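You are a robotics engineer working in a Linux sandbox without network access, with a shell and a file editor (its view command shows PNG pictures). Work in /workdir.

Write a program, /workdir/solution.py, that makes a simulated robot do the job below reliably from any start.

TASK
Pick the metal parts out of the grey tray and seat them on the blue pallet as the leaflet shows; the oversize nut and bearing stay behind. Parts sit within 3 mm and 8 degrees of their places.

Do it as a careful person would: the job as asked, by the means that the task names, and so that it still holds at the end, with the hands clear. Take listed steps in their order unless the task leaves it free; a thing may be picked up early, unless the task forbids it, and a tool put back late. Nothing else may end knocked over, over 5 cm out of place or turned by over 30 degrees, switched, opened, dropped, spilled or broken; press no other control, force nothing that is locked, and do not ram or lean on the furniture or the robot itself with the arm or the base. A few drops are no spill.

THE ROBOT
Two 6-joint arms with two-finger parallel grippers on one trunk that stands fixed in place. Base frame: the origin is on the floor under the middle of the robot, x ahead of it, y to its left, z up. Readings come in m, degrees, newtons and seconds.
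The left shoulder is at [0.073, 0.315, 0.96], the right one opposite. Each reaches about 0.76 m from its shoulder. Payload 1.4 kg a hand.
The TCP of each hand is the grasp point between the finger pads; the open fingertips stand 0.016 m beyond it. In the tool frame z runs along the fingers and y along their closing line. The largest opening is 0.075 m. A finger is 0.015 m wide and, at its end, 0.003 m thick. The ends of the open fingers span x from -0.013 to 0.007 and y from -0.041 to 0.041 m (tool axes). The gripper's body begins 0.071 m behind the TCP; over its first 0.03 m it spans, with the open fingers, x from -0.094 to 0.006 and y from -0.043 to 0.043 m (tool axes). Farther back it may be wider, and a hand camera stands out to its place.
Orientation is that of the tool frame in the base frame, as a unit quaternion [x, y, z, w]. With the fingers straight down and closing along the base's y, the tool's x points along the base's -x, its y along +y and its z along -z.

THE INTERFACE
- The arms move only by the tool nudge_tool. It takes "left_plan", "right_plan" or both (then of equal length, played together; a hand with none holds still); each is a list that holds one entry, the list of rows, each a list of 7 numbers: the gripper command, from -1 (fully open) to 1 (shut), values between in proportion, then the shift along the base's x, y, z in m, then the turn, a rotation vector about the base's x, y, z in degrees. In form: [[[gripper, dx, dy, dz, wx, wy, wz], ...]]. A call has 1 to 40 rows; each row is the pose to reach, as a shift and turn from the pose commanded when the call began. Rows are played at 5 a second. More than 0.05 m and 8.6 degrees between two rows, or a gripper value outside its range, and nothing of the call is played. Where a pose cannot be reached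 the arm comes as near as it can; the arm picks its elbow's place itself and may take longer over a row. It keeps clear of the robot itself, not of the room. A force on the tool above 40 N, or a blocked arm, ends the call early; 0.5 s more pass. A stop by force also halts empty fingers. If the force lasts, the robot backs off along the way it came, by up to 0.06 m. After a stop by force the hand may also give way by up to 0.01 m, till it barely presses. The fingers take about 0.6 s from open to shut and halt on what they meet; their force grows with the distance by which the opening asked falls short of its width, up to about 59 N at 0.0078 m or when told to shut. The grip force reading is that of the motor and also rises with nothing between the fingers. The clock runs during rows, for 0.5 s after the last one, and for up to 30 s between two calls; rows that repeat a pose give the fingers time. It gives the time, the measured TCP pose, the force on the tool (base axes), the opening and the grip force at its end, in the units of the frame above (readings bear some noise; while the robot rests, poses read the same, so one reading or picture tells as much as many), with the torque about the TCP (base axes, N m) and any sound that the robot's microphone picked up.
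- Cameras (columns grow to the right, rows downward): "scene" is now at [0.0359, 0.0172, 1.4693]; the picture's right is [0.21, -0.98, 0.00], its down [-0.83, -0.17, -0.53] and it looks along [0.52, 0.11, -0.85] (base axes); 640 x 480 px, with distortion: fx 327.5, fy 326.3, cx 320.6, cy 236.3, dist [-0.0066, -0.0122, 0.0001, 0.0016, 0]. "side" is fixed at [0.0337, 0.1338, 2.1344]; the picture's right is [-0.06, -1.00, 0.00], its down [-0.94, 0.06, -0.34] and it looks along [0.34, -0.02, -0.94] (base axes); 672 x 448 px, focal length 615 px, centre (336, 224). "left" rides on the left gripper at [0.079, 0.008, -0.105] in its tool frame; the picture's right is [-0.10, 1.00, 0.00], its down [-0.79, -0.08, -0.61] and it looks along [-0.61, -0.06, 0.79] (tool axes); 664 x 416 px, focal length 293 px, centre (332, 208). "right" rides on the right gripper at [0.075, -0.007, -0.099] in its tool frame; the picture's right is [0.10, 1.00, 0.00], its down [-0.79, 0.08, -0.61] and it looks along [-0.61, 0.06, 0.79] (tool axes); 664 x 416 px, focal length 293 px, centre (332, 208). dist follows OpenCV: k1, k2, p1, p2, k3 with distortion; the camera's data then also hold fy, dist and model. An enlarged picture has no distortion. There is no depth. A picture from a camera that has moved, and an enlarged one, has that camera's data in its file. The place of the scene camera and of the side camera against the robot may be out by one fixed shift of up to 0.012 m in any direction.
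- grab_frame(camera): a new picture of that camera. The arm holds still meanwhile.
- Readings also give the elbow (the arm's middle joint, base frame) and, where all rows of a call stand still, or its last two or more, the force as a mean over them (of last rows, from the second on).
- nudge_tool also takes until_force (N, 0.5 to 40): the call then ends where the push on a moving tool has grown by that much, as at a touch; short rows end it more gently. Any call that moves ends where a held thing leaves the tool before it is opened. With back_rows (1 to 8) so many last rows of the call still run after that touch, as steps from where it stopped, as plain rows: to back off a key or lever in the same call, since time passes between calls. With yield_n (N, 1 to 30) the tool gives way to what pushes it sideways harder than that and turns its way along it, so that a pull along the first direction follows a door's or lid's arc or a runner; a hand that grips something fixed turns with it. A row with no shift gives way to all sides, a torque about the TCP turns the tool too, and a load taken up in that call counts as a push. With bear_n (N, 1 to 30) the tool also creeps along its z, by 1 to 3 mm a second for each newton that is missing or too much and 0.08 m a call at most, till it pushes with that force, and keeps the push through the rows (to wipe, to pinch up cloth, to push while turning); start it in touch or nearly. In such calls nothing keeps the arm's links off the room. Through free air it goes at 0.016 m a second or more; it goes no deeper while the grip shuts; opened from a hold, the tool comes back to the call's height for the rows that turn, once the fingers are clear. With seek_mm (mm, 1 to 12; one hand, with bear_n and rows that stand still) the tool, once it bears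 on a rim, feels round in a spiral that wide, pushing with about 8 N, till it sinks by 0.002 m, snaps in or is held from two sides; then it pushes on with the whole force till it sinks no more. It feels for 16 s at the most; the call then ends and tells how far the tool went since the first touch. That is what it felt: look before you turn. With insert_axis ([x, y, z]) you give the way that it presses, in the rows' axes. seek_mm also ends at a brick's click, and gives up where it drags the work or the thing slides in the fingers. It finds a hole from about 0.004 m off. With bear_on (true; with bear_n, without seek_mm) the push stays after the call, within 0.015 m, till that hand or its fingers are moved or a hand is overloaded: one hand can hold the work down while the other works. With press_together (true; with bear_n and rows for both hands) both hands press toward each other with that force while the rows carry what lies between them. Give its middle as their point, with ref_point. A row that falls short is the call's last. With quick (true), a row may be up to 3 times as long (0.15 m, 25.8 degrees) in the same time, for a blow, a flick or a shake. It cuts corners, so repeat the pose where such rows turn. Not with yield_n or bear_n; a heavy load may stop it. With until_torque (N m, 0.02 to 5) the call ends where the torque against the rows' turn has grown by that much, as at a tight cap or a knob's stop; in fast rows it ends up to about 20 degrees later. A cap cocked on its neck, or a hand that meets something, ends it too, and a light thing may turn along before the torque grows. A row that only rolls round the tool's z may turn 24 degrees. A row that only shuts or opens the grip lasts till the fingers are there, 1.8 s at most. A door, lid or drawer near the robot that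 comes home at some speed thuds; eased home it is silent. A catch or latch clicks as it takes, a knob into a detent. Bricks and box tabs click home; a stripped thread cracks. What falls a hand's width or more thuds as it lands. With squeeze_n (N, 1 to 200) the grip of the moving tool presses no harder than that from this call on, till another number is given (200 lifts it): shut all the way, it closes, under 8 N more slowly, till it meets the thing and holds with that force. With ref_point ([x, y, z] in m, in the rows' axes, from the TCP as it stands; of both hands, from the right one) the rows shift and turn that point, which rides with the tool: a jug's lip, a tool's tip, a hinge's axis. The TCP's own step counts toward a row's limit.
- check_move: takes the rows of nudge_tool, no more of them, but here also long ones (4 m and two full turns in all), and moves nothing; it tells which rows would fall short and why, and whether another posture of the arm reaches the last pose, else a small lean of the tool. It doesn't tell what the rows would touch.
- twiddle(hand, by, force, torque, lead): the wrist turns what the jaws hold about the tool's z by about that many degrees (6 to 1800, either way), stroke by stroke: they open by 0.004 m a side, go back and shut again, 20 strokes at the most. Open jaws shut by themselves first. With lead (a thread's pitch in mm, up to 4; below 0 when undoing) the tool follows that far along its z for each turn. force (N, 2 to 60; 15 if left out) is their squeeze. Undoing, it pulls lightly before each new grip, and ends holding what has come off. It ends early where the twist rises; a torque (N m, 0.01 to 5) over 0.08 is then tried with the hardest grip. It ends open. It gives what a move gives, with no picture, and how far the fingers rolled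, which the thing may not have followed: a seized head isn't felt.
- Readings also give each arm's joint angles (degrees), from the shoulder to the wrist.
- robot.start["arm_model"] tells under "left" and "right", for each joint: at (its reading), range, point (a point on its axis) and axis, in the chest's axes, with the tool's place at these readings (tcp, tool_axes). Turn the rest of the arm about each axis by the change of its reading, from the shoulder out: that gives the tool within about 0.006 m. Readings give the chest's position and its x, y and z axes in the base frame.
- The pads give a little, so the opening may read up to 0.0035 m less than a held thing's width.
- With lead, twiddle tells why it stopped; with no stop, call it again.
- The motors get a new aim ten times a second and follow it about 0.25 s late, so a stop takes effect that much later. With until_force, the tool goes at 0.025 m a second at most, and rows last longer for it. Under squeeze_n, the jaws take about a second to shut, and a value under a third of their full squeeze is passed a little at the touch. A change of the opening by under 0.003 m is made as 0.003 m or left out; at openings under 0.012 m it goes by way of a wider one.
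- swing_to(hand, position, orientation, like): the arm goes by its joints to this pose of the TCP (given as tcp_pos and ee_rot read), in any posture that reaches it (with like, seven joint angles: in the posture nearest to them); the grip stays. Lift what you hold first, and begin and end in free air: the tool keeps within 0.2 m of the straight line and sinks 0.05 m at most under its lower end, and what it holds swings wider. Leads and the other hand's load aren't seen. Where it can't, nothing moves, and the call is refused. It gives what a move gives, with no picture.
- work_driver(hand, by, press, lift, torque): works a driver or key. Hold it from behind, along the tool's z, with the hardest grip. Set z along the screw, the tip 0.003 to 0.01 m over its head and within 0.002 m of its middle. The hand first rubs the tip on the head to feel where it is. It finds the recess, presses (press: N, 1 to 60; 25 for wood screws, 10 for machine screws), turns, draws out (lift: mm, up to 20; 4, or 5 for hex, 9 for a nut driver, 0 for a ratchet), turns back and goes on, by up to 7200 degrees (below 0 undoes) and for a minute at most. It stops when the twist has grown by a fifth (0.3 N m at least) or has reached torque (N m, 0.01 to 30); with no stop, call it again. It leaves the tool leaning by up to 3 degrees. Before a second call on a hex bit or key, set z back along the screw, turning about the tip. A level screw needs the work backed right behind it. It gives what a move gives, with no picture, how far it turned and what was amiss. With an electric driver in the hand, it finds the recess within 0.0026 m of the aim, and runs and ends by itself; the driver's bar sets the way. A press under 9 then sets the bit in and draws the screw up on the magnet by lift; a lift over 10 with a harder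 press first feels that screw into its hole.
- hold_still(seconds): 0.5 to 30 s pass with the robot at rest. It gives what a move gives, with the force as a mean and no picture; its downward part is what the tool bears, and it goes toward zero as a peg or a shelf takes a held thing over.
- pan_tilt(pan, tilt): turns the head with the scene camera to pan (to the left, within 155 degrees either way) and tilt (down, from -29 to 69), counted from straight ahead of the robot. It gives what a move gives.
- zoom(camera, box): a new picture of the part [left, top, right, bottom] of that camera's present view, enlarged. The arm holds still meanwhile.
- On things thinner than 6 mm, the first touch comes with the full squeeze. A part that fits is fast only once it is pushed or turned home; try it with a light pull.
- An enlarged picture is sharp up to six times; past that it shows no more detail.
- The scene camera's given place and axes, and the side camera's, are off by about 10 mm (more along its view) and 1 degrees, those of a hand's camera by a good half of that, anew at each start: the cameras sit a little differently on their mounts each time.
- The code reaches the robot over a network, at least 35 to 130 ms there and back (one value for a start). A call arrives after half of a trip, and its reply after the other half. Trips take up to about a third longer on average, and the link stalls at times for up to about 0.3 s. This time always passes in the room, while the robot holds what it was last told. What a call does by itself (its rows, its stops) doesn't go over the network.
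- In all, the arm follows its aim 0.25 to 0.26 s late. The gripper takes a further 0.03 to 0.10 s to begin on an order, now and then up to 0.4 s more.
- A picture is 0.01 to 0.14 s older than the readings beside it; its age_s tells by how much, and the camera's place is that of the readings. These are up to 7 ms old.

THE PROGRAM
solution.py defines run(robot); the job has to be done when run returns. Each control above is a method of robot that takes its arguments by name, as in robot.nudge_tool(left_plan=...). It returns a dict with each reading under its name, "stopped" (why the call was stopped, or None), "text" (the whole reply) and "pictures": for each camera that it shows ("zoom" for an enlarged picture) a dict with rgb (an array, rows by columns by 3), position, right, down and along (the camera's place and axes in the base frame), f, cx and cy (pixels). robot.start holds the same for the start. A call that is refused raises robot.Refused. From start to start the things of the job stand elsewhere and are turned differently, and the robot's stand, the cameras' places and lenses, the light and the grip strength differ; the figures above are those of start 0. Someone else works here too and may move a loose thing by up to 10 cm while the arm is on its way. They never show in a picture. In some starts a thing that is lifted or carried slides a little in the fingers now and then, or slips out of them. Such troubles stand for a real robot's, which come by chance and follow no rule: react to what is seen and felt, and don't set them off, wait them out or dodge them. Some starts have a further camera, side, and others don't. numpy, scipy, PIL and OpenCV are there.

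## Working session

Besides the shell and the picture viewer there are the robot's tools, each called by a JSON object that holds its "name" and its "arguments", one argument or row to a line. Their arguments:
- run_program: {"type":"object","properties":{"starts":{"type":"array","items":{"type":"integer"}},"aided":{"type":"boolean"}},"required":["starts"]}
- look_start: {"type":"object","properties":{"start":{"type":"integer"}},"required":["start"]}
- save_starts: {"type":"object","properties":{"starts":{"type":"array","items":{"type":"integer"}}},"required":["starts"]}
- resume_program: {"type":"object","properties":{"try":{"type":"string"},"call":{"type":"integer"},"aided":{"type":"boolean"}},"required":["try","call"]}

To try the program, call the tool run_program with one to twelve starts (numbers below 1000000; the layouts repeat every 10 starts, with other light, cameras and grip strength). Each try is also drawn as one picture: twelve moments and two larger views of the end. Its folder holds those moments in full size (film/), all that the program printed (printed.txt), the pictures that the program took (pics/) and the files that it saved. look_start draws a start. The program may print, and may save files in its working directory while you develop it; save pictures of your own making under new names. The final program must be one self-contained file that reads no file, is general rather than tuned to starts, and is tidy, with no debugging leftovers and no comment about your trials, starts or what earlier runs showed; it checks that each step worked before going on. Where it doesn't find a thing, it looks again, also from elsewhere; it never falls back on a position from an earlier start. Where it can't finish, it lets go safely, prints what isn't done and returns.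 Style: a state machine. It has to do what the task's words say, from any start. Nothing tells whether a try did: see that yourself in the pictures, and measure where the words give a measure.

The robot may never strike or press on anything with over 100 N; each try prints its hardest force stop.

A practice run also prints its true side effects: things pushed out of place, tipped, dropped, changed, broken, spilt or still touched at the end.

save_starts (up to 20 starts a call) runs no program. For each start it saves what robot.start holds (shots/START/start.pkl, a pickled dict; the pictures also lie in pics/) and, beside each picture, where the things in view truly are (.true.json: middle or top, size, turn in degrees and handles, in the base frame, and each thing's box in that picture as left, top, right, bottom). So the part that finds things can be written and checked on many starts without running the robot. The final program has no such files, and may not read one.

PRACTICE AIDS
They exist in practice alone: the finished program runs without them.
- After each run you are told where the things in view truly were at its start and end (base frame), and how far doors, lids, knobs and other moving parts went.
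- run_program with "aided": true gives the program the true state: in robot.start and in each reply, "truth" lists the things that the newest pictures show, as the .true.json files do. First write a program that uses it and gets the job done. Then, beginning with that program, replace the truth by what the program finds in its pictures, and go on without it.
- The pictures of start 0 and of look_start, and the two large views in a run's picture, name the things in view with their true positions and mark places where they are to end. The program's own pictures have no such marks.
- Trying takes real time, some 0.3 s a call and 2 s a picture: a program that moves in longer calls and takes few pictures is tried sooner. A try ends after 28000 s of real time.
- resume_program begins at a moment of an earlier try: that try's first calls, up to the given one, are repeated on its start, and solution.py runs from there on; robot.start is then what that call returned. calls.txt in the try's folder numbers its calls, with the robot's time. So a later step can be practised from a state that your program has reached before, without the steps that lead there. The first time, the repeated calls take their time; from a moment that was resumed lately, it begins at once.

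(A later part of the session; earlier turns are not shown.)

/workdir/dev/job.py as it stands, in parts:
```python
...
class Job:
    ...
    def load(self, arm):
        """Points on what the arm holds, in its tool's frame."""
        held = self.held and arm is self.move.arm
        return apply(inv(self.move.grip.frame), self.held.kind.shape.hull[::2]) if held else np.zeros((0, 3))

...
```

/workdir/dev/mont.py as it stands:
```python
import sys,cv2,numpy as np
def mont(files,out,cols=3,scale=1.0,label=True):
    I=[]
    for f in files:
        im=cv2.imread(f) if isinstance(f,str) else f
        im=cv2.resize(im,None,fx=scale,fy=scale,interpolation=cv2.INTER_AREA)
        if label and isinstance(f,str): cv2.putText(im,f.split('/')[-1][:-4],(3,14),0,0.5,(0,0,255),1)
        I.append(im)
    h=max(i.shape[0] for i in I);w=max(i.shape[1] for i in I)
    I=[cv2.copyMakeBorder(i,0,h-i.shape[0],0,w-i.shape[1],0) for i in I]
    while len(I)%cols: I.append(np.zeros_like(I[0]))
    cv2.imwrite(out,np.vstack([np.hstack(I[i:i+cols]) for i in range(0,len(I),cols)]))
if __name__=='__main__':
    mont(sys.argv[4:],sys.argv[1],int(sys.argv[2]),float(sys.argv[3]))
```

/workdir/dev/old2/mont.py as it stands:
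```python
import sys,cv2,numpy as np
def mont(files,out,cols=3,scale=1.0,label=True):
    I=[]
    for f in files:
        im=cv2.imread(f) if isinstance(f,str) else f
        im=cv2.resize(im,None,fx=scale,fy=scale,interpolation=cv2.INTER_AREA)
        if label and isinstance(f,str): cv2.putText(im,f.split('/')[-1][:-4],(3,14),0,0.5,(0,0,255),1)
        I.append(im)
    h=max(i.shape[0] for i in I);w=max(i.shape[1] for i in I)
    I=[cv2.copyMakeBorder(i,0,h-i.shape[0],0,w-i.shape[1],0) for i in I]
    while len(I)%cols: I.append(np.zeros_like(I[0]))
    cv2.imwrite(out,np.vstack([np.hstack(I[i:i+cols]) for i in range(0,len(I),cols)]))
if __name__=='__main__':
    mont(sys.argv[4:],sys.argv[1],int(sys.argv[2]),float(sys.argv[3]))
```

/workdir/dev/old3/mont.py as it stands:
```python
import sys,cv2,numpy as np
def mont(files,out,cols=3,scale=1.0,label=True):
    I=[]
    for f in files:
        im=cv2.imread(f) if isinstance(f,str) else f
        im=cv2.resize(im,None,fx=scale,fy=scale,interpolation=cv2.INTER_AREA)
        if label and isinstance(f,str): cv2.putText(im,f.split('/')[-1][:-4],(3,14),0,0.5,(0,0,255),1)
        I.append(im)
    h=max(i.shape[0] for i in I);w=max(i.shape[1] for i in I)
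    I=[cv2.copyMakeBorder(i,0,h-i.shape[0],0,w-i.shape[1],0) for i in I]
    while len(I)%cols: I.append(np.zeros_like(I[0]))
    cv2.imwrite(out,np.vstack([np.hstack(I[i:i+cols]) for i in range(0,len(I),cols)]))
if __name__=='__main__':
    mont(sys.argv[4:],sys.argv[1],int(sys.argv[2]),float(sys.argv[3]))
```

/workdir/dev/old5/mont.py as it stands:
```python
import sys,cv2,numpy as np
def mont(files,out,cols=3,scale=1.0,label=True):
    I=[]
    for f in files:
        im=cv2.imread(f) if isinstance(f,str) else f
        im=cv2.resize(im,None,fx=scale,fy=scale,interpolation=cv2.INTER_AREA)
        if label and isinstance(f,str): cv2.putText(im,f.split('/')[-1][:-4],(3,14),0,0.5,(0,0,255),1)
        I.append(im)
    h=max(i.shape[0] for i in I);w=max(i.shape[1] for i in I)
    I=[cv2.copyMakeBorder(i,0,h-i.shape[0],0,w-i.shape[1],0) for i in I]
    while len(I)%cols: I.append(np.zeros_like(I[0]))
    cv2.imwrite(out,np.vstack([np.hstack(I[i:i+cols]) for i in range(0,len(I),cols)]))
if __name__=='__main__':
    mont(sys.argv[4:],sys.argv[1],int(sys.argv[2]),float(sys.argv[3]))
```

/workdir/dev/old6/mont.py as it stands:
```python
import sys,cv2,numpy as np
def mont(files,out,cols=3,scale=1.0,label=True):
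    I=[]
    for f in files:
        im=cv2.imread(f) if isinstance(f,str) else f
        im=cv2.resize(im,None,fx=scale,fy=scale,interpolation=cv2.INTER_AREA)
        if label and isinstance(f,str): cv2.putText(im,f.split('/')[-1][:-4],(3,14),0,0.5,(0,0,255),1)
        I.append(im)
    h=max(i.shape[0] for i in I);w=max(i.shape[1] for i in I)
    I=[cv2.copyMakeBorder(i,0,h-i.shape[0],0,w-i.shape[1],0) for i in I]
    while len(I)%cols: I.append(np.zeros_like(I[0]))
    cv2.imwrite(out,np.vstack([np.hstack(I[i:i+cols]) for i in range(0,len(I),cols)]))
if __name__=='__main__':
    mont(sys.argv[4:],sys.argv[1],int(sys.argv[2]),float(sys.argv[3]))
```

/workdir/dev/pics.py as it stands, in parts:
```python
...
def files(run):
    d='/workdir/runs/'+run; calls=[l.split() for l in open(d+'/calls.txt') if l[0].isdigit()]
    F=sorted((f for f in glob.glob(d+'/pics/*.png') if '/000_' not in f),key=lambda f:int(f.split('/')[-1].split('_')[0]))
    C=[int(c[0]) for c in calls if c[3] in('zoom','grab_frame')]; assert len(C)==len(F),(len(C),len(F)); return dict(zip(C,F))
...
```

View /workdir/runs/040_start122/film.png

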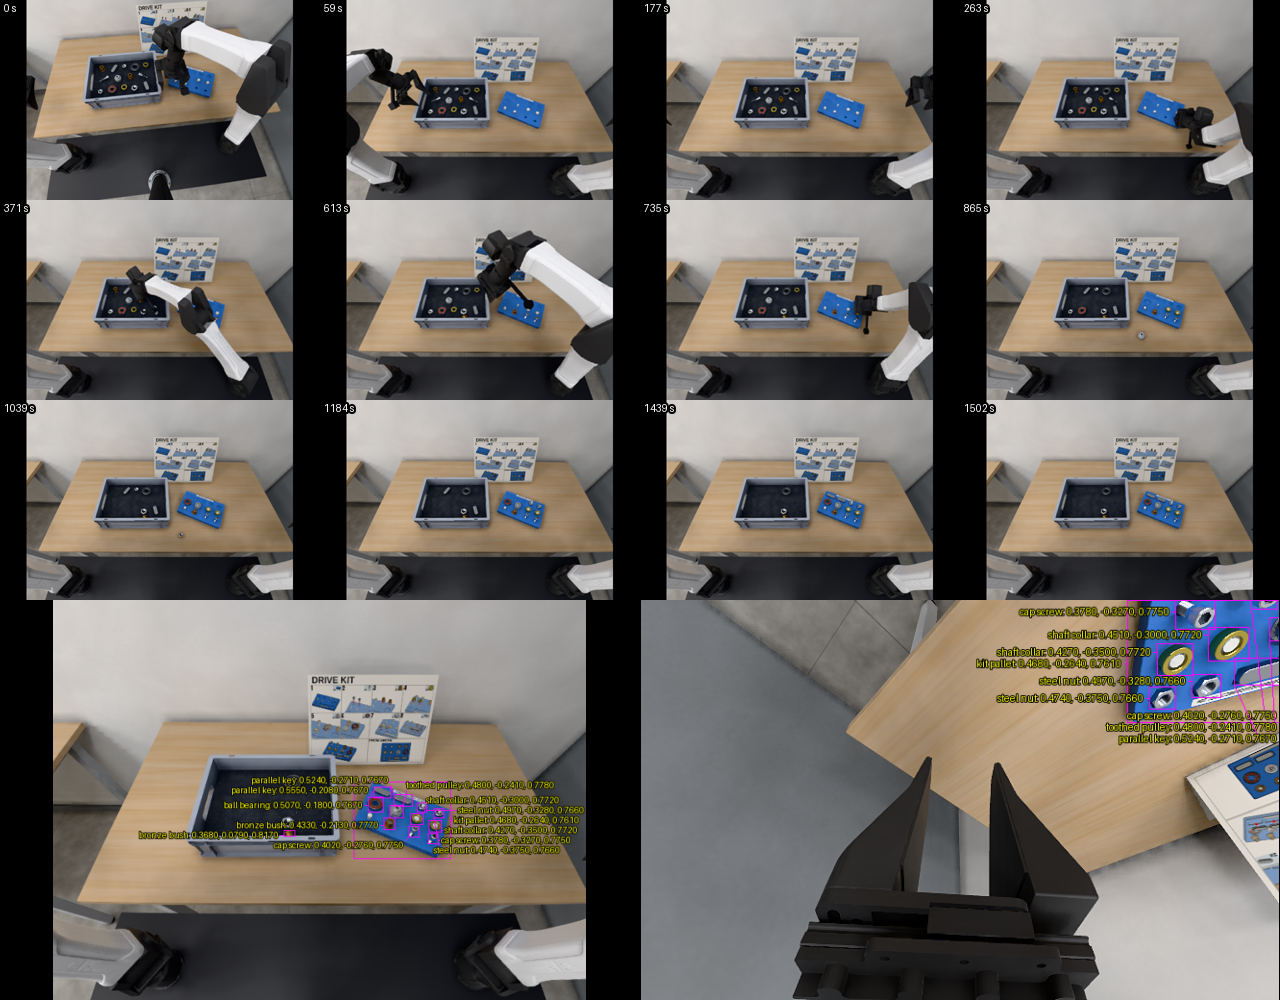

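```bash
cd /workdir/dev; cat find.py
```

```text
# ---------------------------------------------------------------- finding things in pictures

def disc(radius):
    return cv2.getStructuringElement(cv2.MORPH_ELLIPSE, (2 * int(round(radius)) + 1,) * 2)


def opened(mask, radius):
    return cv2.morphologyEx(mask.astype(np.uint8), cv2.MORPH_OPEN, disc(radius)).astype(bool)


def colours(view):
    return cv2.GaussianBlur(view.rgb / np.float32(255), (0, 0), 1).transpose(2, 0, 1)


def tint(view):
    """Each pixel's colour, whatever its brightness: the logarithms of red and green over blue."""
    light = np.log(view.smooth(1.0) + 0.004)
    return light[..., :2] - light[..., 2:]


def blue_mask(view):
    red, green, blue = colours(view)
    return (blue - red > np.maximum(0.42 * blue, 0.15)) & (blue > green)


def warm_mask(view, least=0.6):
    """Bronze, brass and the red seal."""
    red, _, blue = colours(view)
    return (red - blue > least * red) & (red > 0.15)


def wood_mask(view, wood):
    """The pixels that have the table's colour, lit or in shade."""
    red, green = (tint(view) - np.log(wood[:2] / wood[2])).transpose(2, 0, 1)
    return (np.abs(red) < 0.45) & (np.abs(green - 0.55 * red) < 0.16) & (view.smooth(1.0)[..., 0] > 0.25 * wood[0])


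def gloom_mask(view, wood):
    """The pixels that could be the table in deep shade, where it looks redder."""
    red = tint(view)[..., 0] - math.log(wood[0] / wood[2])
    return (red > 0) & (red < 1.3) & (view.smooth(1.0)[..., 0] < 0.5 * wood[0])


def patches(mask, scale, least=70e-6):
    """The mask's patches of at least that area (square metres), largest first; scale is in pixels per metre."""
    mask = cv2.morphologyEx(opened(mask, 1.1 * MM * scale).astype(np.uint8), cv2.MORPH_CLOSE, disc(3 * MM * scale))
    _, labels, stats, _ = cv2.connectedComponentsWithStats(mask)
    areas = stats[1:, cv2.CC_STAT_AREA]
    return [labels == label + 1 for label in np.argsort(-areas) if areas[label] > least * scale ** 2]


def footprint(view, patch, height):
    """The middle, the long side and the heading of a patch that lies at this height."""
    flat = view.on_plane(np.argwhere(patch)[:, ::-1], height)[:, :2]
    middle, sides, angle = cv2.minAreaRect(flat.astype(np.float32))
    return np.array([*middle, height]), sorted(sides), (angle + (90 if sides[1] > sides[0] else 0)) * DEG


def pallet_guesses(view, height=None):
    """Rough poses of the pallet, from the largest blue patches; without a height, their size tells their distance."""
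    eye = view.frame[:3, 3]
    for patch in patches(blue_mask(view), 1 / MM)[:3]:
        middle, sides, yaw = footprint(view, patch, eye[2] - 1)
        drop = (Pallet.LENGTH + Pallet.WIDTH + 0.012) / sum(sides) if height is None else eye[2] - height
        yield pose(rot(yaw * Z), eye + drop * (middle - eye))


def tray_guesses(view, height, wood):
    """Rough poses of the tray: a bright rim with dark inside it and the table round it."""
    cell, xs, ys = 6 * MM, np.arange(0.0, 1.1, 6 * MM), np.arange(-0.9, 0.9, 6 * MM)
    pixels = view.pixels(grid(xs, ys, [height])).reshape(len(xs), len(ys), 2).astype(np.float32)
    bright = np.log(view.sample(pixels, 1.0).mean(-1) + 0.01)
    table = cv2.remap(wood_mask(view, wood).astype(np.float32), pixels[..., 0], pixels[..., 1], cv2.INTER_NEAREST)
    found = []
    for yaw in np.arange(-90, 90, 3) * DEG:
        local = np.abs(grid(span(0.3, cell), span(0.3, cell), [0]) @ rot(yaw * Z))[:, :2]
        beyond = (local - np.array(Tray.OUTER) / 2).max(1).reshape(len(span(0.3, cell)), -1)
        rim, inside, round_it = (band / band.sum() for band in (
            (beyond > -0.014) & (beyond < 0), (beyond > -0.04) & (beyond < -0.016), (beyond > 0.003) & (beyond < 0.03)))
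        score = cv2.filter2D(bright, -1, rim - inside) + cv2.filter2D(table, -1, round_it - rim - inside)
        row, column = np.unravel_index(score.argmax(), score.shape)
        found.append((score.max(), pose(rot(yaw * Z), [xs[row], ys[column], height])))
    scores, frames = (np.array(column) for column in zip(*found))
    yield from distinct(frames, scores, 3, 0.03, 0.2)


def fit_large(model, view, starts, covariance, prior=None):
    """The best fit of the pallet, the tray or a group from these rough poses."""
    fits = [fit_edges(model, view, start, covariance, [9, 6, 4, 3, 2, 1.5, 1, 0.8], prior) for start in starts]
    return max(fits, key=lambda fit: fit.count)


class Group:
    """Several things as one model with this frame."""

    def __init__(self, things, frame):
        self.frame = frame
        self.members = [(thing, inv(frame) @ thing.frame) for thing in things]

    def edges(self, eye):
        edges = Edges()
        for thing, frame in self.members:
            own, axes = thing.edges(apply(inv(frame), eye)), frame[:3, :3].T
            edges.add(apply(frame, own.points), own.along @ axes, own.out @ axes, own.look, own.seen, own.weight)
        edges.done()
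        for thing, frame in self.members:
            if isinstance(thing, Tray):
                edges.seen = edges.seen & ~thing.hides(apply(inv(frame), edges.points), apply(inv(frame), eye))
        return edges


def sight(group, view, tool, reach):
    """Fits a group in the picture of a hand's camera, whose line of sight may be off by reach (degrees)."""
    eye, axes = view.frame[:3, 3], view.frame[:3, :3]
    turns = axes @ rot(grid(span(reach, 1), span(reach, 1), span(reach / 2, 4)) * DEG) @ axes.T
    nearer = np.outer(span(reach * 4 * MM, 0.012), -Z)
    frames = (pose(turns, eye + nearer[:, None]) @ pose(shift=-eye) @ group.frame).reshape(-1, 4, 4)
    starts = [group.frame, *distinct(frames, rank(group, view, frames, 3 * MM), 3, 0.01, 0.05)]
    covariance = hinged(inv(group.frame) @ tool, [reach * 2.5 * MM] * 3 + [reach / 4 * DEG] * 3)
    return fit_large(group, view, starts, covariance, group.frame)


def head_surplus(frame, view, odd):
    """How much wider a screw in this pose looks at its head than at its tip, in a map of what is not the ground."""
    across = span(11 * MM, 0.5 * MM)[:, None] * unit(np.cross(Z, apply(inv(frame), view.frame[:3, 3])))
    widths = []
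    for height in (50 * MM, 6 * MM):
        points = apply(frame, (height + span(3 * MM, MM))[:, None, None] * Z + across)
        if view.hides(points.reshape(-1, 3)).any():
            return 6 * MM
        section = cv2.remap(odd, view.pixels(points).astype(np.float32), None, cv2.INTER_LINEAR).mean(0)
        widths.append((2 * section > section.max() + min(section[0], section[-1])).sum() * 0.5 * MM)
    return widths[0] - widths[1]


def fit_gleam(part, view, reach, turn):
    """Fits a lying screw, seen from the side. Its outline mirrors the ground, so the band along its top has to tell."""
    light = view.smooth(1.0) + 0.004
    near = view.silhouette(part.middle + circle(0.045, 8)[0]) & part.ground.region(view)
    if not near.any():
        return Fit(part.frame)
    change = np.log(light / np.median(light[near], 0))
    odd = np.clip(np.maximum(np.abs(change[..., 2] - change[..., 0]) / 0.7, change.mean(-1) / 1.4), 0, 1)
    odd = cv2.morphologyEx(odd, cv2.MORPH_TOPHAT, np.ones([int(0.012 * view.scale(part.middle)) * 2 + 1] * 2))
    fit = Fit(part.frame)
    for reach, step, turns in ((reach, 1.5 * MM, span(turn, 5 * DEG)), (1.5 * MM, 0.3 * MM, span(4 * DEG, DEG))):
        blurred = cv2.GaussianBlur(odd, (0, 0), max(0.5, (step / 2 + 0.3 * MM) * view.scale(part.middle)))
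        start = fit.frame
        centre = apply(start, part.kind.middle)
        shifts = pose(shift=grid(span(reach, step), span(reach, step), [0]) + centre)
        for angle in turns:
            frames = shifts @ pose(rot(angle * Z)) @ pose(shift=-centre) @ start
            frame, means = frames[len(frames) // 2], []
            for points in part.kind.shape.gleam(apply(inv(frame), view.frame[:3, 3]), part.up):
                pixels = view.pixels(apply(frames, points[~view.hides(apply(frame, points))])).astype(np.float32)
                total = cv2.remap(blurred, pixels, None, cv2.INTER_LINEAR).sum(1) if pixels.size else 0
                means.append(total / max(len(points), 1))
            scores = np.broadcast_to(means[0] - means[1], len(frames))
            if scores.max() > fit.share:
                fit = Fit(frames[scores.argmax()], scores.max())
    return Fit(fit.frame, fit.share * np.interp(head_surplus(fit.frame, view, odd) / MM, [-4, 3], [0.4, 1]))


def refit(part, view, reach, turn=0.0, sink=0.7 * MM):
    """The best fit of a part within a reach (m) and a turn of its supposed pose."""
    lying, long = abs(part.up[2]) < 0.9, part.kind.name == "screw"
    if lying and long and facing(part.middle, part.frame[:3, 2], view.frame[:3, 3]) < 0.72:
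        return fit_gleam(part, view, reach, turn)
    turns = span(turn, (5 if long else 10) * DEG) if part.kind.sides or lying else [0.0]
    covariance = spread(part.up, 5 * MM, 4 * MM if part.propped else sink, 0.3, 0.2 if part.propped else 0.01)
    fits = [fit_edges(part, view, start, covariance, [2.5, 1.5, 1])
            for start in search(part, view, part.frame, part.middle, reach, 2 * MM, turns, 2 + long)]
    return max(fits, key=lambda fit: fit.count, default=Fit(part.frame))


def colour_match(kind, view, mask):
    """How well the colour under a mask suits a kind, from 0 to 1."""
    warm = warm_mask(view, 0.42 if kind.hue else 0.6) & mask
    if warm.sum() < 0.15 * mask.sum():
        return 1.0 if kind.hue is None else 0.3
    red, green, _ = colours(view)
    return 0.3 + 0.7 * math.exp(-((np.median(green[warm] / red[warm]) - (kind.hue or 2)) / 0.2) ** 2)


def explain(view, patch, ground, kind, tip):
    """The scores and poses with which a part of this kind, at this tip, explains a patch of the picture."""
    middle, sides, heading = footprint(view, patch, ground.height + 10 * MM)
    size, match = max(2 * kind.shape.radius, kind.shape.height), colour_match(kind, view, patch)
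    if not 0.6 * size < sides[1] < size + 0.04 or match < 0.4:
        return
    light, upright, propped = np.sqrt(view.smooth(1.0).max(-1)) * patch, abs(math.cos(tip)) > 0.9, tip not in kind.rests
    turn = 10 * DEG if size > 0.05 else 30 * DEG if upright else 90 * DEG
    yaws = np.arange(0, 360, 60 if propped and size < 0.05 else 360 if upright and not propped else 180) * DEG
    for yaw in heading + yaws + (kind.name == "screw") * math.pi / 2:
        part = Part(kind, kind.resting(tip, yaw, middle - 10 * MM * Z), ground, propped=propped)
        eye = view.frame[:3, 3]
        part.frame[:2, 3] += ((eye - middle) * (part.middle[2] - middle[2]) / (eye[2] - middle[2]))[:2]
        fit = refit(part, view, 10 * MM, turn)
        part.frame = fit.frame
        part.propped = propped and not part.stands_flat()
        cover = part.cover(view, 0.5 * MM)
        explained, filled = light[cover].sum() / light.sum(), patch[cover].sum() / max(cover.sum(), 1)
        score = match * fit.share * explained ** 2 * min(1, 2 * filled) * (0.8 if part.propped else 1)
        if DEBUG: note('identify', kind.name, view, part, fit, np.array([match, explained, filled, score, tip / DEG]))
        yield score, part


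def identify(view, patch, ground, kinds):
    """The best score for a patch, and the part that has it: as it usually rests, else otherwise, else aslant."""
    found = [(0.0, None)]
    for tips in (lambda kind: kind.rests[:1], lambda kind: kind.rests[1:], lambda kind: kind.leans):
        if max(score for score, _ in found) < 0.55:
            found += [pair for kind in kinds for tip in tips(kind) for pair in explain(view, patch, ground, kind, tip)]
    return max(found, key=lambda pair: pair[0])


class Ground:
    """A level face that parts can rest on; region(view) masks it, foreign(view, region) what has not its colour."""

    def __init__(self, name, region, foreign):
        self.name, self.region, self.foreign, self.height = name, region, foreign, None

    def things(self, view):
        region = self.region(view)
        return region & self.foreign(view, region) if region.any() else region


class Scene:
    """What is known of the table and the things on it, in the head camera's levelled frame."""

    def __init__(self, head):
        self.head, self.pallet, self.tray = head, Pallet(), Tray()
        self.grounds = (Ground("tray", self.foam_region, self.not_foam),
                        Ground("pallet", self.deck_region, lambda view, _: ~blue_mask(view)),
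                        Ground("table", self.table_region, self.not_table))
        self.foam, self.deck, self.table = self.grounds
        self.parts, self.lumps, self.hands = [], [], []
        self.wood = self.outline = self.bare = self.tall = self.held = None

    def survey(self, hands, held=None):
        """Looks at everything anew; hands are the outlines of the parked grippers. Tells whether it found enough."""
        whole, self.hands, self.held = self.head.look(), hands, held
        if self.wood is None and not self.find_level(whole):
            return False
        if not (self.locate(self.pallet, pallet_guesses(whole, self.deck.height), *self.pallet.seated())
                and self.locate(self.tray, tray_guesses(whole, self.table.height + Tray.HEIGHT, self.wood))):
            return False
        for seat in self.pallet.seats:
            seat.filled = seat.filled and (self.sits(seat, self.pallet.view) or self.sits(seat))
        self.map_table(whole)
        self.find_parts()
        return True

    def find_level(self, whole):
        """Levels the head camera by the tray's rim, and learns the table's height and colour."""
        for pallet in pallet_guesses(whole):
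            box = apply(pallet, self.pallet.box)
            wood = np.median(whole.smooth(1.0)[whole.silhouette(box, 0.04) & ~whole.silhouette(box, 0.01)], 0) + 0.004
            for guess in tray_guesses(whole, pallet[2, 3] - Pallet.HEIGHT + Tray.HEIGHT, wood):
                view = self.head.look(apply(guess, self.tray.box * [1.1, 1.1, 1]))
                fit, covariance = Fit(guess), spread(Z, 0.03, 0.03, 0.1, 0.1)
                for _ in range(2):
                    shifts = np.outer([0, -0.025, 0.025, -0.05, 0.05], fit.frame[:3, 3] - view.frame[:3, 3])
                    fit = fit_large(self.tray, view, pose(shift=shifts) @ fit.frame, covariance)
                if DEBUG: note('locate', 'level', view, self.tray, fit)
                if fit.share > 0.8:
                    self.wood, self.tray.frame = wood, self.head.level(fit.frame)
                    self.table.height = self.tray.frame[2, 3] - Tray.HEIGHT
                    self.foam.height = self.tray.frame[2, 3] - Tray.DEPTH
                    self.deck.height = self.table.height + Pallet.HEIGHT
                    return True
        return False

    def locate(self, thing, guesses, *riders):
        """Finds the pallet or the tray, with what rides on it: where it was, or else near one of the guesses."""
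        model, best, view = Group([thing, *riders], thing.frame) if riders else thing, Fit(None, 0.5), None
        for guess in itertools.chain([] if thing.frame is None else [thing.frame], guesses):
            close = self.head.look(apply(guess, thing.box * [1.1, 1.1, 1]))
            starts = [guess] if guess is thing.frame else [guess, guess @ pose(rot(math.pi * Z))]
            for _ in range(2):
                fit = fit_large(model, close, starts, spread(Z, 0.03, 0.02 * MM, 0.1, 0.0002))
                starts = [raised(levelled(fit.frame), guess[2, 3] - fit.frame[2, 3])]
            if DEBUG: note('locate', type(thing).__name__, close, model, fit)
            if fit.share > best.share:
                best, view = Fit(starts[0], fit.share), close
            if best.share > 0.64:
                break
        if view:
            thing.frame, thing.view = best.frame, view
        return view is not None

    def sits(self, seat, view=None):
        """Whether a picture, or else a close-up, shows the seat's part in it rather than cocked on its edge."""
        part, shape = self.pallet.part_in(seat), seat.kind.shape
        view = view or self.head.closeup(part.middle)
        fit = fit_edges(part, view, part.frame, spread(Z, 2 * MM, 1 * MM, 0.06, 0.03), [2.5, 1.5, 1])
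        rival = refit(Part(seat.kind, part.frame, sunk=part.sunk, propped=True), view, 8 * MM, 30 * DEG)
        crown = shape.hull[shape.hull[:, 2] > shape.height - 1.5 * MM]
        wanted, *found = view.pixels(apply(np.array([part.frame, fit.frame, rival.frame]), crown))
        off, rival_off = length(found - wanted).max(1) / view.scale(part.middle)
        top = view.silhouette(apply(part.frame, crown))
        if DEBUG: note('sits', seat.kind.name, view, part, fit, off * 1e3, blue_mask(view)[top].mean(), rival.share / max(fit.share, 0.01), rival_off * 1e3)
        return (fit.share > 0.4 and off < 2.2 * MM and blue_mask(view)[top].sum() < 0.4 * top.sum()
                and (rival.share < 1.15 * fit.share or rival_off < 2.8 * MM))

    def landmarks(self):
        """All that has sure edges, which a loose screw has not."""
        loose = [part for part in self.parts if part.kind.name != "screw"]
        return [self.pallet, self.tray, *self.pallet.seated(), *loose]

    def fixtures(self, view, margin):
        """A mask of the tray and of the pallet with all that can stand on it."""
        pallet = self.pallet.box + np.outer(self.pallet.box[:, 2] == 0, 0.015 * Z)
        return np.any([view.silhouette(apply(self.tray.frame, self.tray.box), margin),
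                       view.silhouette(apply(self.pallet.frame, pallet), margin),
                       *(part.cover(view, margin) for part in self.pallet.seated())], 0)

    def grippers(self, view):
        return np.any([view.silhouette(hand, 0.04) for hand in self.hands], 0)

    def map_table(self, whole):
        """Finds the table's outline, its bare places, and what stands tall on it."""
        fixtures = self.fixtures(whole, 6 * MM)
        wood = wood_mask(whole, self.wood)
        top = patches(opened(wood, 2) | fixtures, 1 / MM)[0]
        self.outline = whole.on_plane(cv2.convexHull(np.argwhere(top & wood)[:, ::-1])[:, 0], self.table.height)
        other = whole.silhouette(self.outline) & ~top & ~self.grippers(whole)
        self.bare, self.tall = top & wood & ~fixtures, opened(other, 0.04 * whole.scale(self.pallet.frame[:3, 3]))
        self.tall = cv2.dilate(self.tall.astype(np.uint8), disc(12)).astype(bool) & other

    def foam_region(self, view):
        return (view.silhouette(self.tray.outline(Tray.FOAM, Tray.DEPTH, -3 * MM))
                & view.silhouette(self.tray.outline(Tray.INNER, 0, -2 * MM)))

    def deck_region(self, view):
        features = np.any([view.silhouette(hull, 1.5 * MM) for hull in self.pallet.features()], 0)
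        return view.silhouette(apply(self.pallet.frame, self.pallet.box * [0.98, 0.97, 0])) & ~features

    def table_region(self, view):
        inland = self.outline - 0.015 * unit(self.outline - self.outline.mean(0))
        return view.silhouette(inland) & ~self.fixtures(view, 3 * MM)

    @staticmethod
    def not_foam(view, region):
        light = view.smooth(1.5).max(-1)
        return (light > 2.6 * np.median(light[region]) + 0.004) | warm_mask(view)

    def not_table(self, view, region):
        wood = np.median(view.smooth(1.0)[region], 0) + 0.004
        gloom = gloom_mask(view, wood) & view.silhouette(self.tray.outline(Tray.OUTER, Tray.HEIGHT, 0.025))
        return ~(wood_mask(view, wood) | gloom | self.grippers(view))

    def missing(self):
        """The kinds of which fewer parts are known than the kit has."""
        known = [part.kind for part in self.parts + self.pallet.seated() + [self.held] if part]
        return [kind for kind in KINDS.values() if known.count(kind) < kind.count]

    def still_there(self, part):
        views = {self.foam: self.tray.view, self.deck: self.pallet.view}
        view = views.get(part.ground) or self.head.closeup(part.middle)
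        fit = refit(part, view, 8 * MM, 10 * DEG)
        if part.handled or part.shift_to(fit.frame) > 2 * MM:
            part.frame = fit.frame
        cover = part.cover(view)
        things = part.ground.things(view) & cover
        if DEBUG: note('still', part.kind.name, view, part, fit, things.sum() / cover.sum())
        return fit.share > 0.4 and things.sum() > 0.2 * cover.sum() and colour_match(part.kind, view, things) > 0.4

    def find_parts(self):
        self.parts, self.lumps = [part for part in self.parts if not part.doubted and self.still_there(part)], []
        for ground, view in zip(self.grounds, (self.tray.view, self.pallet.view, self.head.whole)):
            if self.missing():
                self.lumps += self.sweep(ground, view, self.head.closeup)
        for seat in self.pallet.seats:
            if not seat.filled and seat.kind in self.missing():
                seat.filled = self.sits(seat, self.pallet.view)
        for kind, under in itertools.product(self.missing(), self.parts):
            if kind in self.missing() and under.kind.can_bear(kind):
                top = np.r_[under.middle[:2], apply(under.frame, under.kind.shape.hull)[:, 2].max()]
                self.look_on_top(kind, self.head.closeup(top), top, under.kind.shape.radius, under.ground)

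    def look_on_rim(self):
        """Looks for missing parts all along the top of the tray's wall."""
        tops = apply(self.tray.frame, rectangle(*np.add(Tray.OUTER, Tray.INNER) / 2, (8, 11), 0.015)[0])
        for kind, top in itertools.product(self.missing(), tops):
            if kind in self.missing() and kind.leans.size:
                self.look_on_top(kind, self.tray.view, top, 0.02, self.foam)

    def look_on_top(self, kind, view, top, reach, ground):
        """Adds a part of this kind if one lies flat within reach of a place on top of another thing."""
        part = Part(kind, kind.resting(0.0, 0.0, top), ground)
        fit = refit(part, view, reach, 90 * DEG)
        part.frame, part.propped = fit.frame, True
        if DEBUG and fit.share > .55: log('  on top', kind.name, top * 1e3, round(fit.share, 2))
        if fit.share > (0.6 if kind.hue else 0.7) and colour_match(kind, view, part.cover(view)) > 0.4:
            self.parts.append(part)

    def strays(self, ground, view):
        """The patches on a ground that neither a known part nor the camera's own hand explains."""
        mask = ground.things(view)
        for part in self.parts:
            mask &= ~part.cover(view, 2.5 * MM)
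        mask[mask] = ~view.hides(view.on_plane(np.argwhere(mask)[:, ::-1], ground.height))
        return patches(mask, view.scale(view.on_plane(view.size / 2, ground.height)))

    def sweep(self, ground, view, closeup):
        """Takes a close look at each stray patch on a ground, and adds the missing parts; gives the other lumps."""
        found, lumps = [], []
        for patch in self.strays(ground, view):
            middle, sides, _ = footprint(view, patch, ground.height + 10 * MM)
            if sides[1] > 0.12 or sides[0] < 6 * MM or any(length(part.middle - middle) < 0.02 for part in self.parts):
                continue
            close = closeup(middle)
            near = close.silhouette(middle + circle(sides[1] / 2, 8)[0])
            sharp = max(self.strays(ground, close), key=lambda mask: (mask & near).sum(), default=~near)
            score, part = identify(close, sharp, ground, self.missing()) if (sharp & near).any() else (0.0, None)
            found.append((score, part, (middle, sides[1] / 2)))
        for score, part, lump in sorted(found, key=lambda item: -item[0]):
            if DEBUG and (score < .55 or abs(part.up[2] - math.cos(part.kind.rests[0])) > .1): log('  swept', ground.name, part and (part.kind.name, round(math.degrees(math.acos(np.clip(part.up[2], -1, 1))))), round(score, 2), lump[0] * 1e3)
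            if score < 0.3 or part.kind not in self.missing():
                lumps.append(lump)
            elif all(length(other.middle - part.middle) > 0.012 for other in self.parts):
                self.parts.append(part)
        return lumps
```

```bash
cd /workdir/dev; export OMP_NUM_THREADS=1; cat pics.py; cat rp.py; ls ../runs/040_start122/*.jpg | sed -n 1,200p | xargs -n1 basename | tr '\n' ' ' | cut -c1-2500; python - <<'EOF'
import pickle
R=pickle.load(open('/workdir/runs/040_start122/rec.pkl','rb'))
for i,l in enumerate(R['log'][228:275],228):
    t=[(x['name'],x['centre'],x.get('tilt'),x.get('yaw'),x.get('size')) for x in l[2].get('truth',[]) or [] if 'bush' in x['name'] and x['centre'][1]>0]
    if l[0] in('zoom','grab_frame'): print(i,l[0],l[1],t)
EOF
```

```text
# pics.py run lo hi : picture files of these calls
import sys,glob
def files(run):
    d='/workdir/runs/'+run; calls=[l.split() for l in open(d+'/calls.txt') if l[0].isdigit()]
    F=sorted((f for f in glob.glob(d+'/pics/*.png') if '/000_' not in f),key=lambda f:int(f.split('/')[-1].split('_')[0]))
    C=[int(c[0]) for c in calls if c[3] in('zoom','grab_frame')]; assert len(C)==len(F),(len(C),len(F)); return dict(zip(C,F))
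if __name__=='__main__': print(*[f for c,f in files(sys.argv[1]).items() if int(sys.argv[2])<=c<=int(sys.argv[3])])
# replay(folder, hooks): runs the folder's own program on its recording; hooks(ns,r) may patch it
import sys,os
exec(open('/workdir/dev/base.py').read())
class Stop(BaseException): pass
def replay(folder,hooks,until=10**9):
    folder='/workdir/runs/'+folder; os.makedirs('/tmp/rp',exist_ok=True); os.chdir('/tmp/rp')
    ns={}; exec(open(folder+'/solution.py').read(),ns); r=Replay(folder)
    ns['note']=lambda *a:None; ns['log']=lambda *a:None; hooks(ns,r)
    reply=r.reply
    def rep(i):
        if i>=until: raise Stop
        return reply(i)
    r.reply=rep; job=ns['Job'](r); ns['job']=job
    try: job.run()
    except Stop: pass
    np.set_printoptions(precision=2)
    return ns,job,r
n0024_pallet_.jpg n0026_pallet_.jpg n0031_pallet_.jpg n0034_pallet_.jpg n0036_pallet_.jpg n0038_pallet_.jpg n0042_pallet_.jpg n0044_pallet_.jpg n0048_pallet_.jpg n0050_pallet_.jpg n0053_pallet_.jpg n0055_pallet_.jpg n0058_pallet_.jpg n0060_pallet_.jpg n0063_pallet_.jpg n0066_pallet_.jpg n0074_pallet_.jpg n0075_take_screw.jpg n0082_pallet_.jpg n0097_pallet_.jpg n0098_take_screw.jpg n0108_held_screw.jpg n0109_pallet_.jpg n0111_held_screw.jpg n0112_pallet_.jpg n0128_pallet_.jpg n0129_take_screw.jpg n0137_pallet_.jpg n0150_pallet_.jpg n0151_take_screw.jpg n0158_held_screw.jpg n0159_pallet_.jpg n0161_held_screw.jpg n0162_pallet_.jpg n0177_pallet_.jpg n0178_take_bush.jpg n0186_held_bush.jpg n0187_pallet_.jpg n0189_held_bush.jpg n0190_pallet_.jpg n0207_pallet_.jpg n0208_take_bush.jpg n0218_pallet_.jpg n0219_take_bush.jpg n0237_sits_bush.jpg n0242_pallet_.jpg n0248_pallet_.jpg n0253_pallet_.jpg n0259_pallet_.jpg n0264_pallet_.jpg n0274_sits_bush.jpg n0279_pallet_.jpg n0285_pallet_.jpg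 n0290_pallet_.jpg n0296_pallet_.jpg n0301_pallet_.jpg n0311_sits_bush.jpg n0316_pallet_.jpg n0322_pallet_.jpg n0327_pallet_.jpg n0333_pallet_.jpg n0338_pallet_.jpg n0348_sits_bush.jpg n0353_pallet_.jpg n0359_pallet_.jpg n0364_pallet_.jpg n0370_pallet_.jpg n0375_pallet_.jpg n0385_sits_bush.jpg n0390_pallet_.jpg n0391_take_collar.jpg n0398_held_collar.jpg n0399_pallet_.jpg n0401_held_collar.jpg n0402_pallet_.jpg n0416_sits_bush.jpg n0421_pallet_.jpg n0422_take_collar.jpg n0430_pallet_.jpg n0443_sits_bush.jpg n0448_pallet_.jpg n0449_take_collar.jpg n0456_held_collar.jpg n0457_pallet_.jpg n0459_held_collar.jpg n0460_pallet_.jpg n0474_sits_bush.jpg n0479_pallet_.jpg n0480_take_pulley.jpg n0487_pallet_.jpg n0501_sits_bush.jpg n0506_pallet_.jpg n0507_take_pulley.jpg n0514_held_pulley.jpg n0515_pallet_.jpg n0517_held_pulley.jpg n0518_pallet_.jpg n0529_sits_bush.jpg n0534_pallet_.jpg n0535_take_bearing.jpg n0542_pallet_.jpg n0556_sits_bush.jpg n0560_pallet_.jpg n0561_take_bearing.jpg n0568_held_bearing.jpg n0569_pallet_.jpg n0571_held_bearing.jpg n0572_pallet_.jpg n0588_sits_bush.jpg n0592_pallet_.jpg n0593_take_nut.jpg n0600_pallet_.jpg n0614_sits_bush.jpg n0618_pallet_.jpg n0619_take_nut.jpg n0633_sits_bush.jpg n0637_pallet_.jpg n0638_take_nut.jpg n0645_held_nut.jpg n0646_pallet_.jpg n0648_held_nut.jpg n0649_pallet_.jpg n0660_sits_bush.jpg n0664_pallet_.jpg n0665_take_nut.jpg n0672_pallet_.jpg n0685_sits_bush.jpg n0689_pallet_.jpg n0690_take_nut.jpg n0697_held_nut.jpg n0698_pallet_.jpg n070
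233 grab_frame {'camera': 'scene'} [('bronze bush', [0.368, 0.079, 0.817], 100, 117.0, [0.03, 0.03, 0.025])]
234 zoom {'camera': 'scene', 'box': [350.1, 213.4, 487.0, 316.1]} [('bronze bush', [0.368, 0.079, 0.817], 100, 117.0, [0.03, 0.03, 0.025])]
235 zoom {'camera': 'scene', 'box': [143.7, 169.6, 354.2, 327.5]} [('bronze bush', [0.368, 0.079, 0.817], 100, 117.0, [0.03, 0.03, 0.025])]
236 zoom {'camera': 'scene', 'box': [228.7, 239.4, 335.3, 319.4]} [('bronze bush', [0.368, 0.079, 0.817], 100, 117.0, [0.03, 0.03, 0.025])]
237 zoom {'camera': 'scene', 'box': [233.7, 178.1, 340.4, 258.1]} [('bronze bush', [0.368, 0.079, 0.817], 100, 117.0, [0.03, 0.03, 0.025])]
238 zoom {'camera': 'scene', 'box': [174.6, 224.8, 281.3, 304.8]} [('bronze bush', [0.368, 0.079, 0.817], 100, 117.0, [0.03, 0.03, 0.025])]
239 zoom {'camera': 'scene', 'box': [186.4, 177.1, 293.1, 257.1]} [('bronze bush', [0.368, 0.079, 0.817], 100, 117.0, [0.03, 0.03, 0.025])]
241 grab_frame {'camera': 'left'} [('bronze bush', [0.368, 0.079, 0.817], 100, 117.0, [0.03, 0.03, 0.025])]
242 grab_frame {'camera': 'left'} [('bronze bush', [0.368, 0.079, 0.817], 100, 117.0, [0.03, 0.03, 0.025])]
243 zoom {'camera': 'left', 'box': [223.4, 81.8, 385.4, 183.2]} [('bronze bush', [0.368, 0.079, 0.817], 100, 117.0, [0.03, 0.03, 0.025])]
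247 grab_frame {'camera': 'left'} [('bronze bush', [0.368, 0.079, 0.817], 100, 117.0, [0.03, 0.03, 0.025])]
248 grab_frame {'camera': 'left'} [('bronze bush', [0.368, 0.079, 0.817], 100, 117.0, [0.03, 0.03, 0.025])]
252 grab_frame {'camera': 'right'} [('bronze bush', [0.368, 0.079, 0.817], 100, 117.0, [0.03, 0.03, 0.025])]
253 grab_frame {'camera': 'right'} [('bronze bush', [0.368, 0.079, 0.817], 100, 117.0, [0.03, 0.03, 0.025])]
254 zoom {'camera': 'right', 'box': [302.8, 35.8, 463.1, 136.2]} [('bronze bush', [0.368, 0.079, 0.817], 100, 117.0, [0.03, 0.03, 0.025])]
258 grab_frame {'camera': 'left'} [('bronze bush', [0.368, 0.079, 0.817], 100, 117.0, [0.03, 0.03, 0.025])]
259 grab_frame {'camera': 'left'} [('bronze bush', [0.368, 0.079, 0.817], 100, 117.0, [0.03, 0.03, 0.025])]
263 grab_frame {'camera': 'right'} [('bronze bush', [0.368, 0.079, 0.817], 100, 117.0, [0.03, 0.03, 0.025])]
264 grab_frame {'camera': 'right'} [('bronze bush', [0.368, 0.079, 0.817], 100, 117.0, [0.03, 0.03, 0.025])]
265 zoom {'camera': 'right', 'box': [487.9, 9.0, 664.0, 119.3]} [('bronze bush', [0.368, 0.079, 0.817], 100, 117.0, [0.03, 0.03, 0.025])]
266 zoom {'camera': 'right', 'box': [270.8, 179.9, 381.4, 249.2]} [('bronze bush', [0.368, 0.079, 0.817], 100, 117.0, [0.03, 0.03, 0.025])]
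267 zoom {'camera': 'right', 'box': [171.7, 176.2, 282.4, 245.5]} [('bronze bush', [0.368, 0.079, 0.817], 100, 117.0, [0.03, 0.03, 0.025])]
270 grab_frame {'camera': 'scene'} [('bronze bush', [0.368, 0.079, 0.817], 100, 117.0, [0.03, 0.03, 0.025])]
271 zoom {'camera': 'scene', 'box': [350.1, 213.4, 487.0, 316.1]} [('bronze bush', [0.368, 0.079, 0.817], 100, 117.0, [0.03, 0.03, 0.025])]
272 zoom {'camera': 'scene', 'box': [143.7, 169.6, 354.2, 327.5]} [('bronze bush', [0.368, 0.079, 0.817], 100, 117.0, [0.03, 0.03, 0.025])]
273 zoom {'camera': 'scene', 'box': [228.7, 239.4, 335.3, 319.4]} [('bronze bush', [0.368, 0.079, 0.817], 100, 117.0, [0.03, 0.03, 0.025])]
274 zoom {'camera': 'scene', 'box': [233.7, 178.1, 340.4, 258.1]} [('bronze bush', [0.368, 0.079, 0.817], 100, 117.0, [0.03, 0.03, 0.025])]
```

```bash
cd /workdir/dev; export OMP_NUM_THREADS=1; python - <<'EOF'
from pics import files
import subprocess
F=files('040_start122'); print([ (c,f.split('/')[-1]) for c,f in F.items() if 232<c<258])
EOF
python mont.py /tmp/m.png 3 0.75 $(python pics.py 040_start122 236 237) $(python pics.py 040_start122 243 244) $(python pics.py 040_start122 254 255) | tail -1
```

```text
[(234, '267_scene.png'), (235, '268_zoom.png'), (236, '269_zoom.png'), (237, '270_zoom.png'), (238, '271_zoom.png'), (239, '272_zoom.png'), (240, '273_zoom.png'), (242, '275_left.png'), (243, '276_left.png'), (244, '277_zoom.png'), (248, '281_left.png'), (249, '282_left.png'), (253, '287_right.png'), (254, '288_right.png'), (255, '289_zoom.png')]
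```

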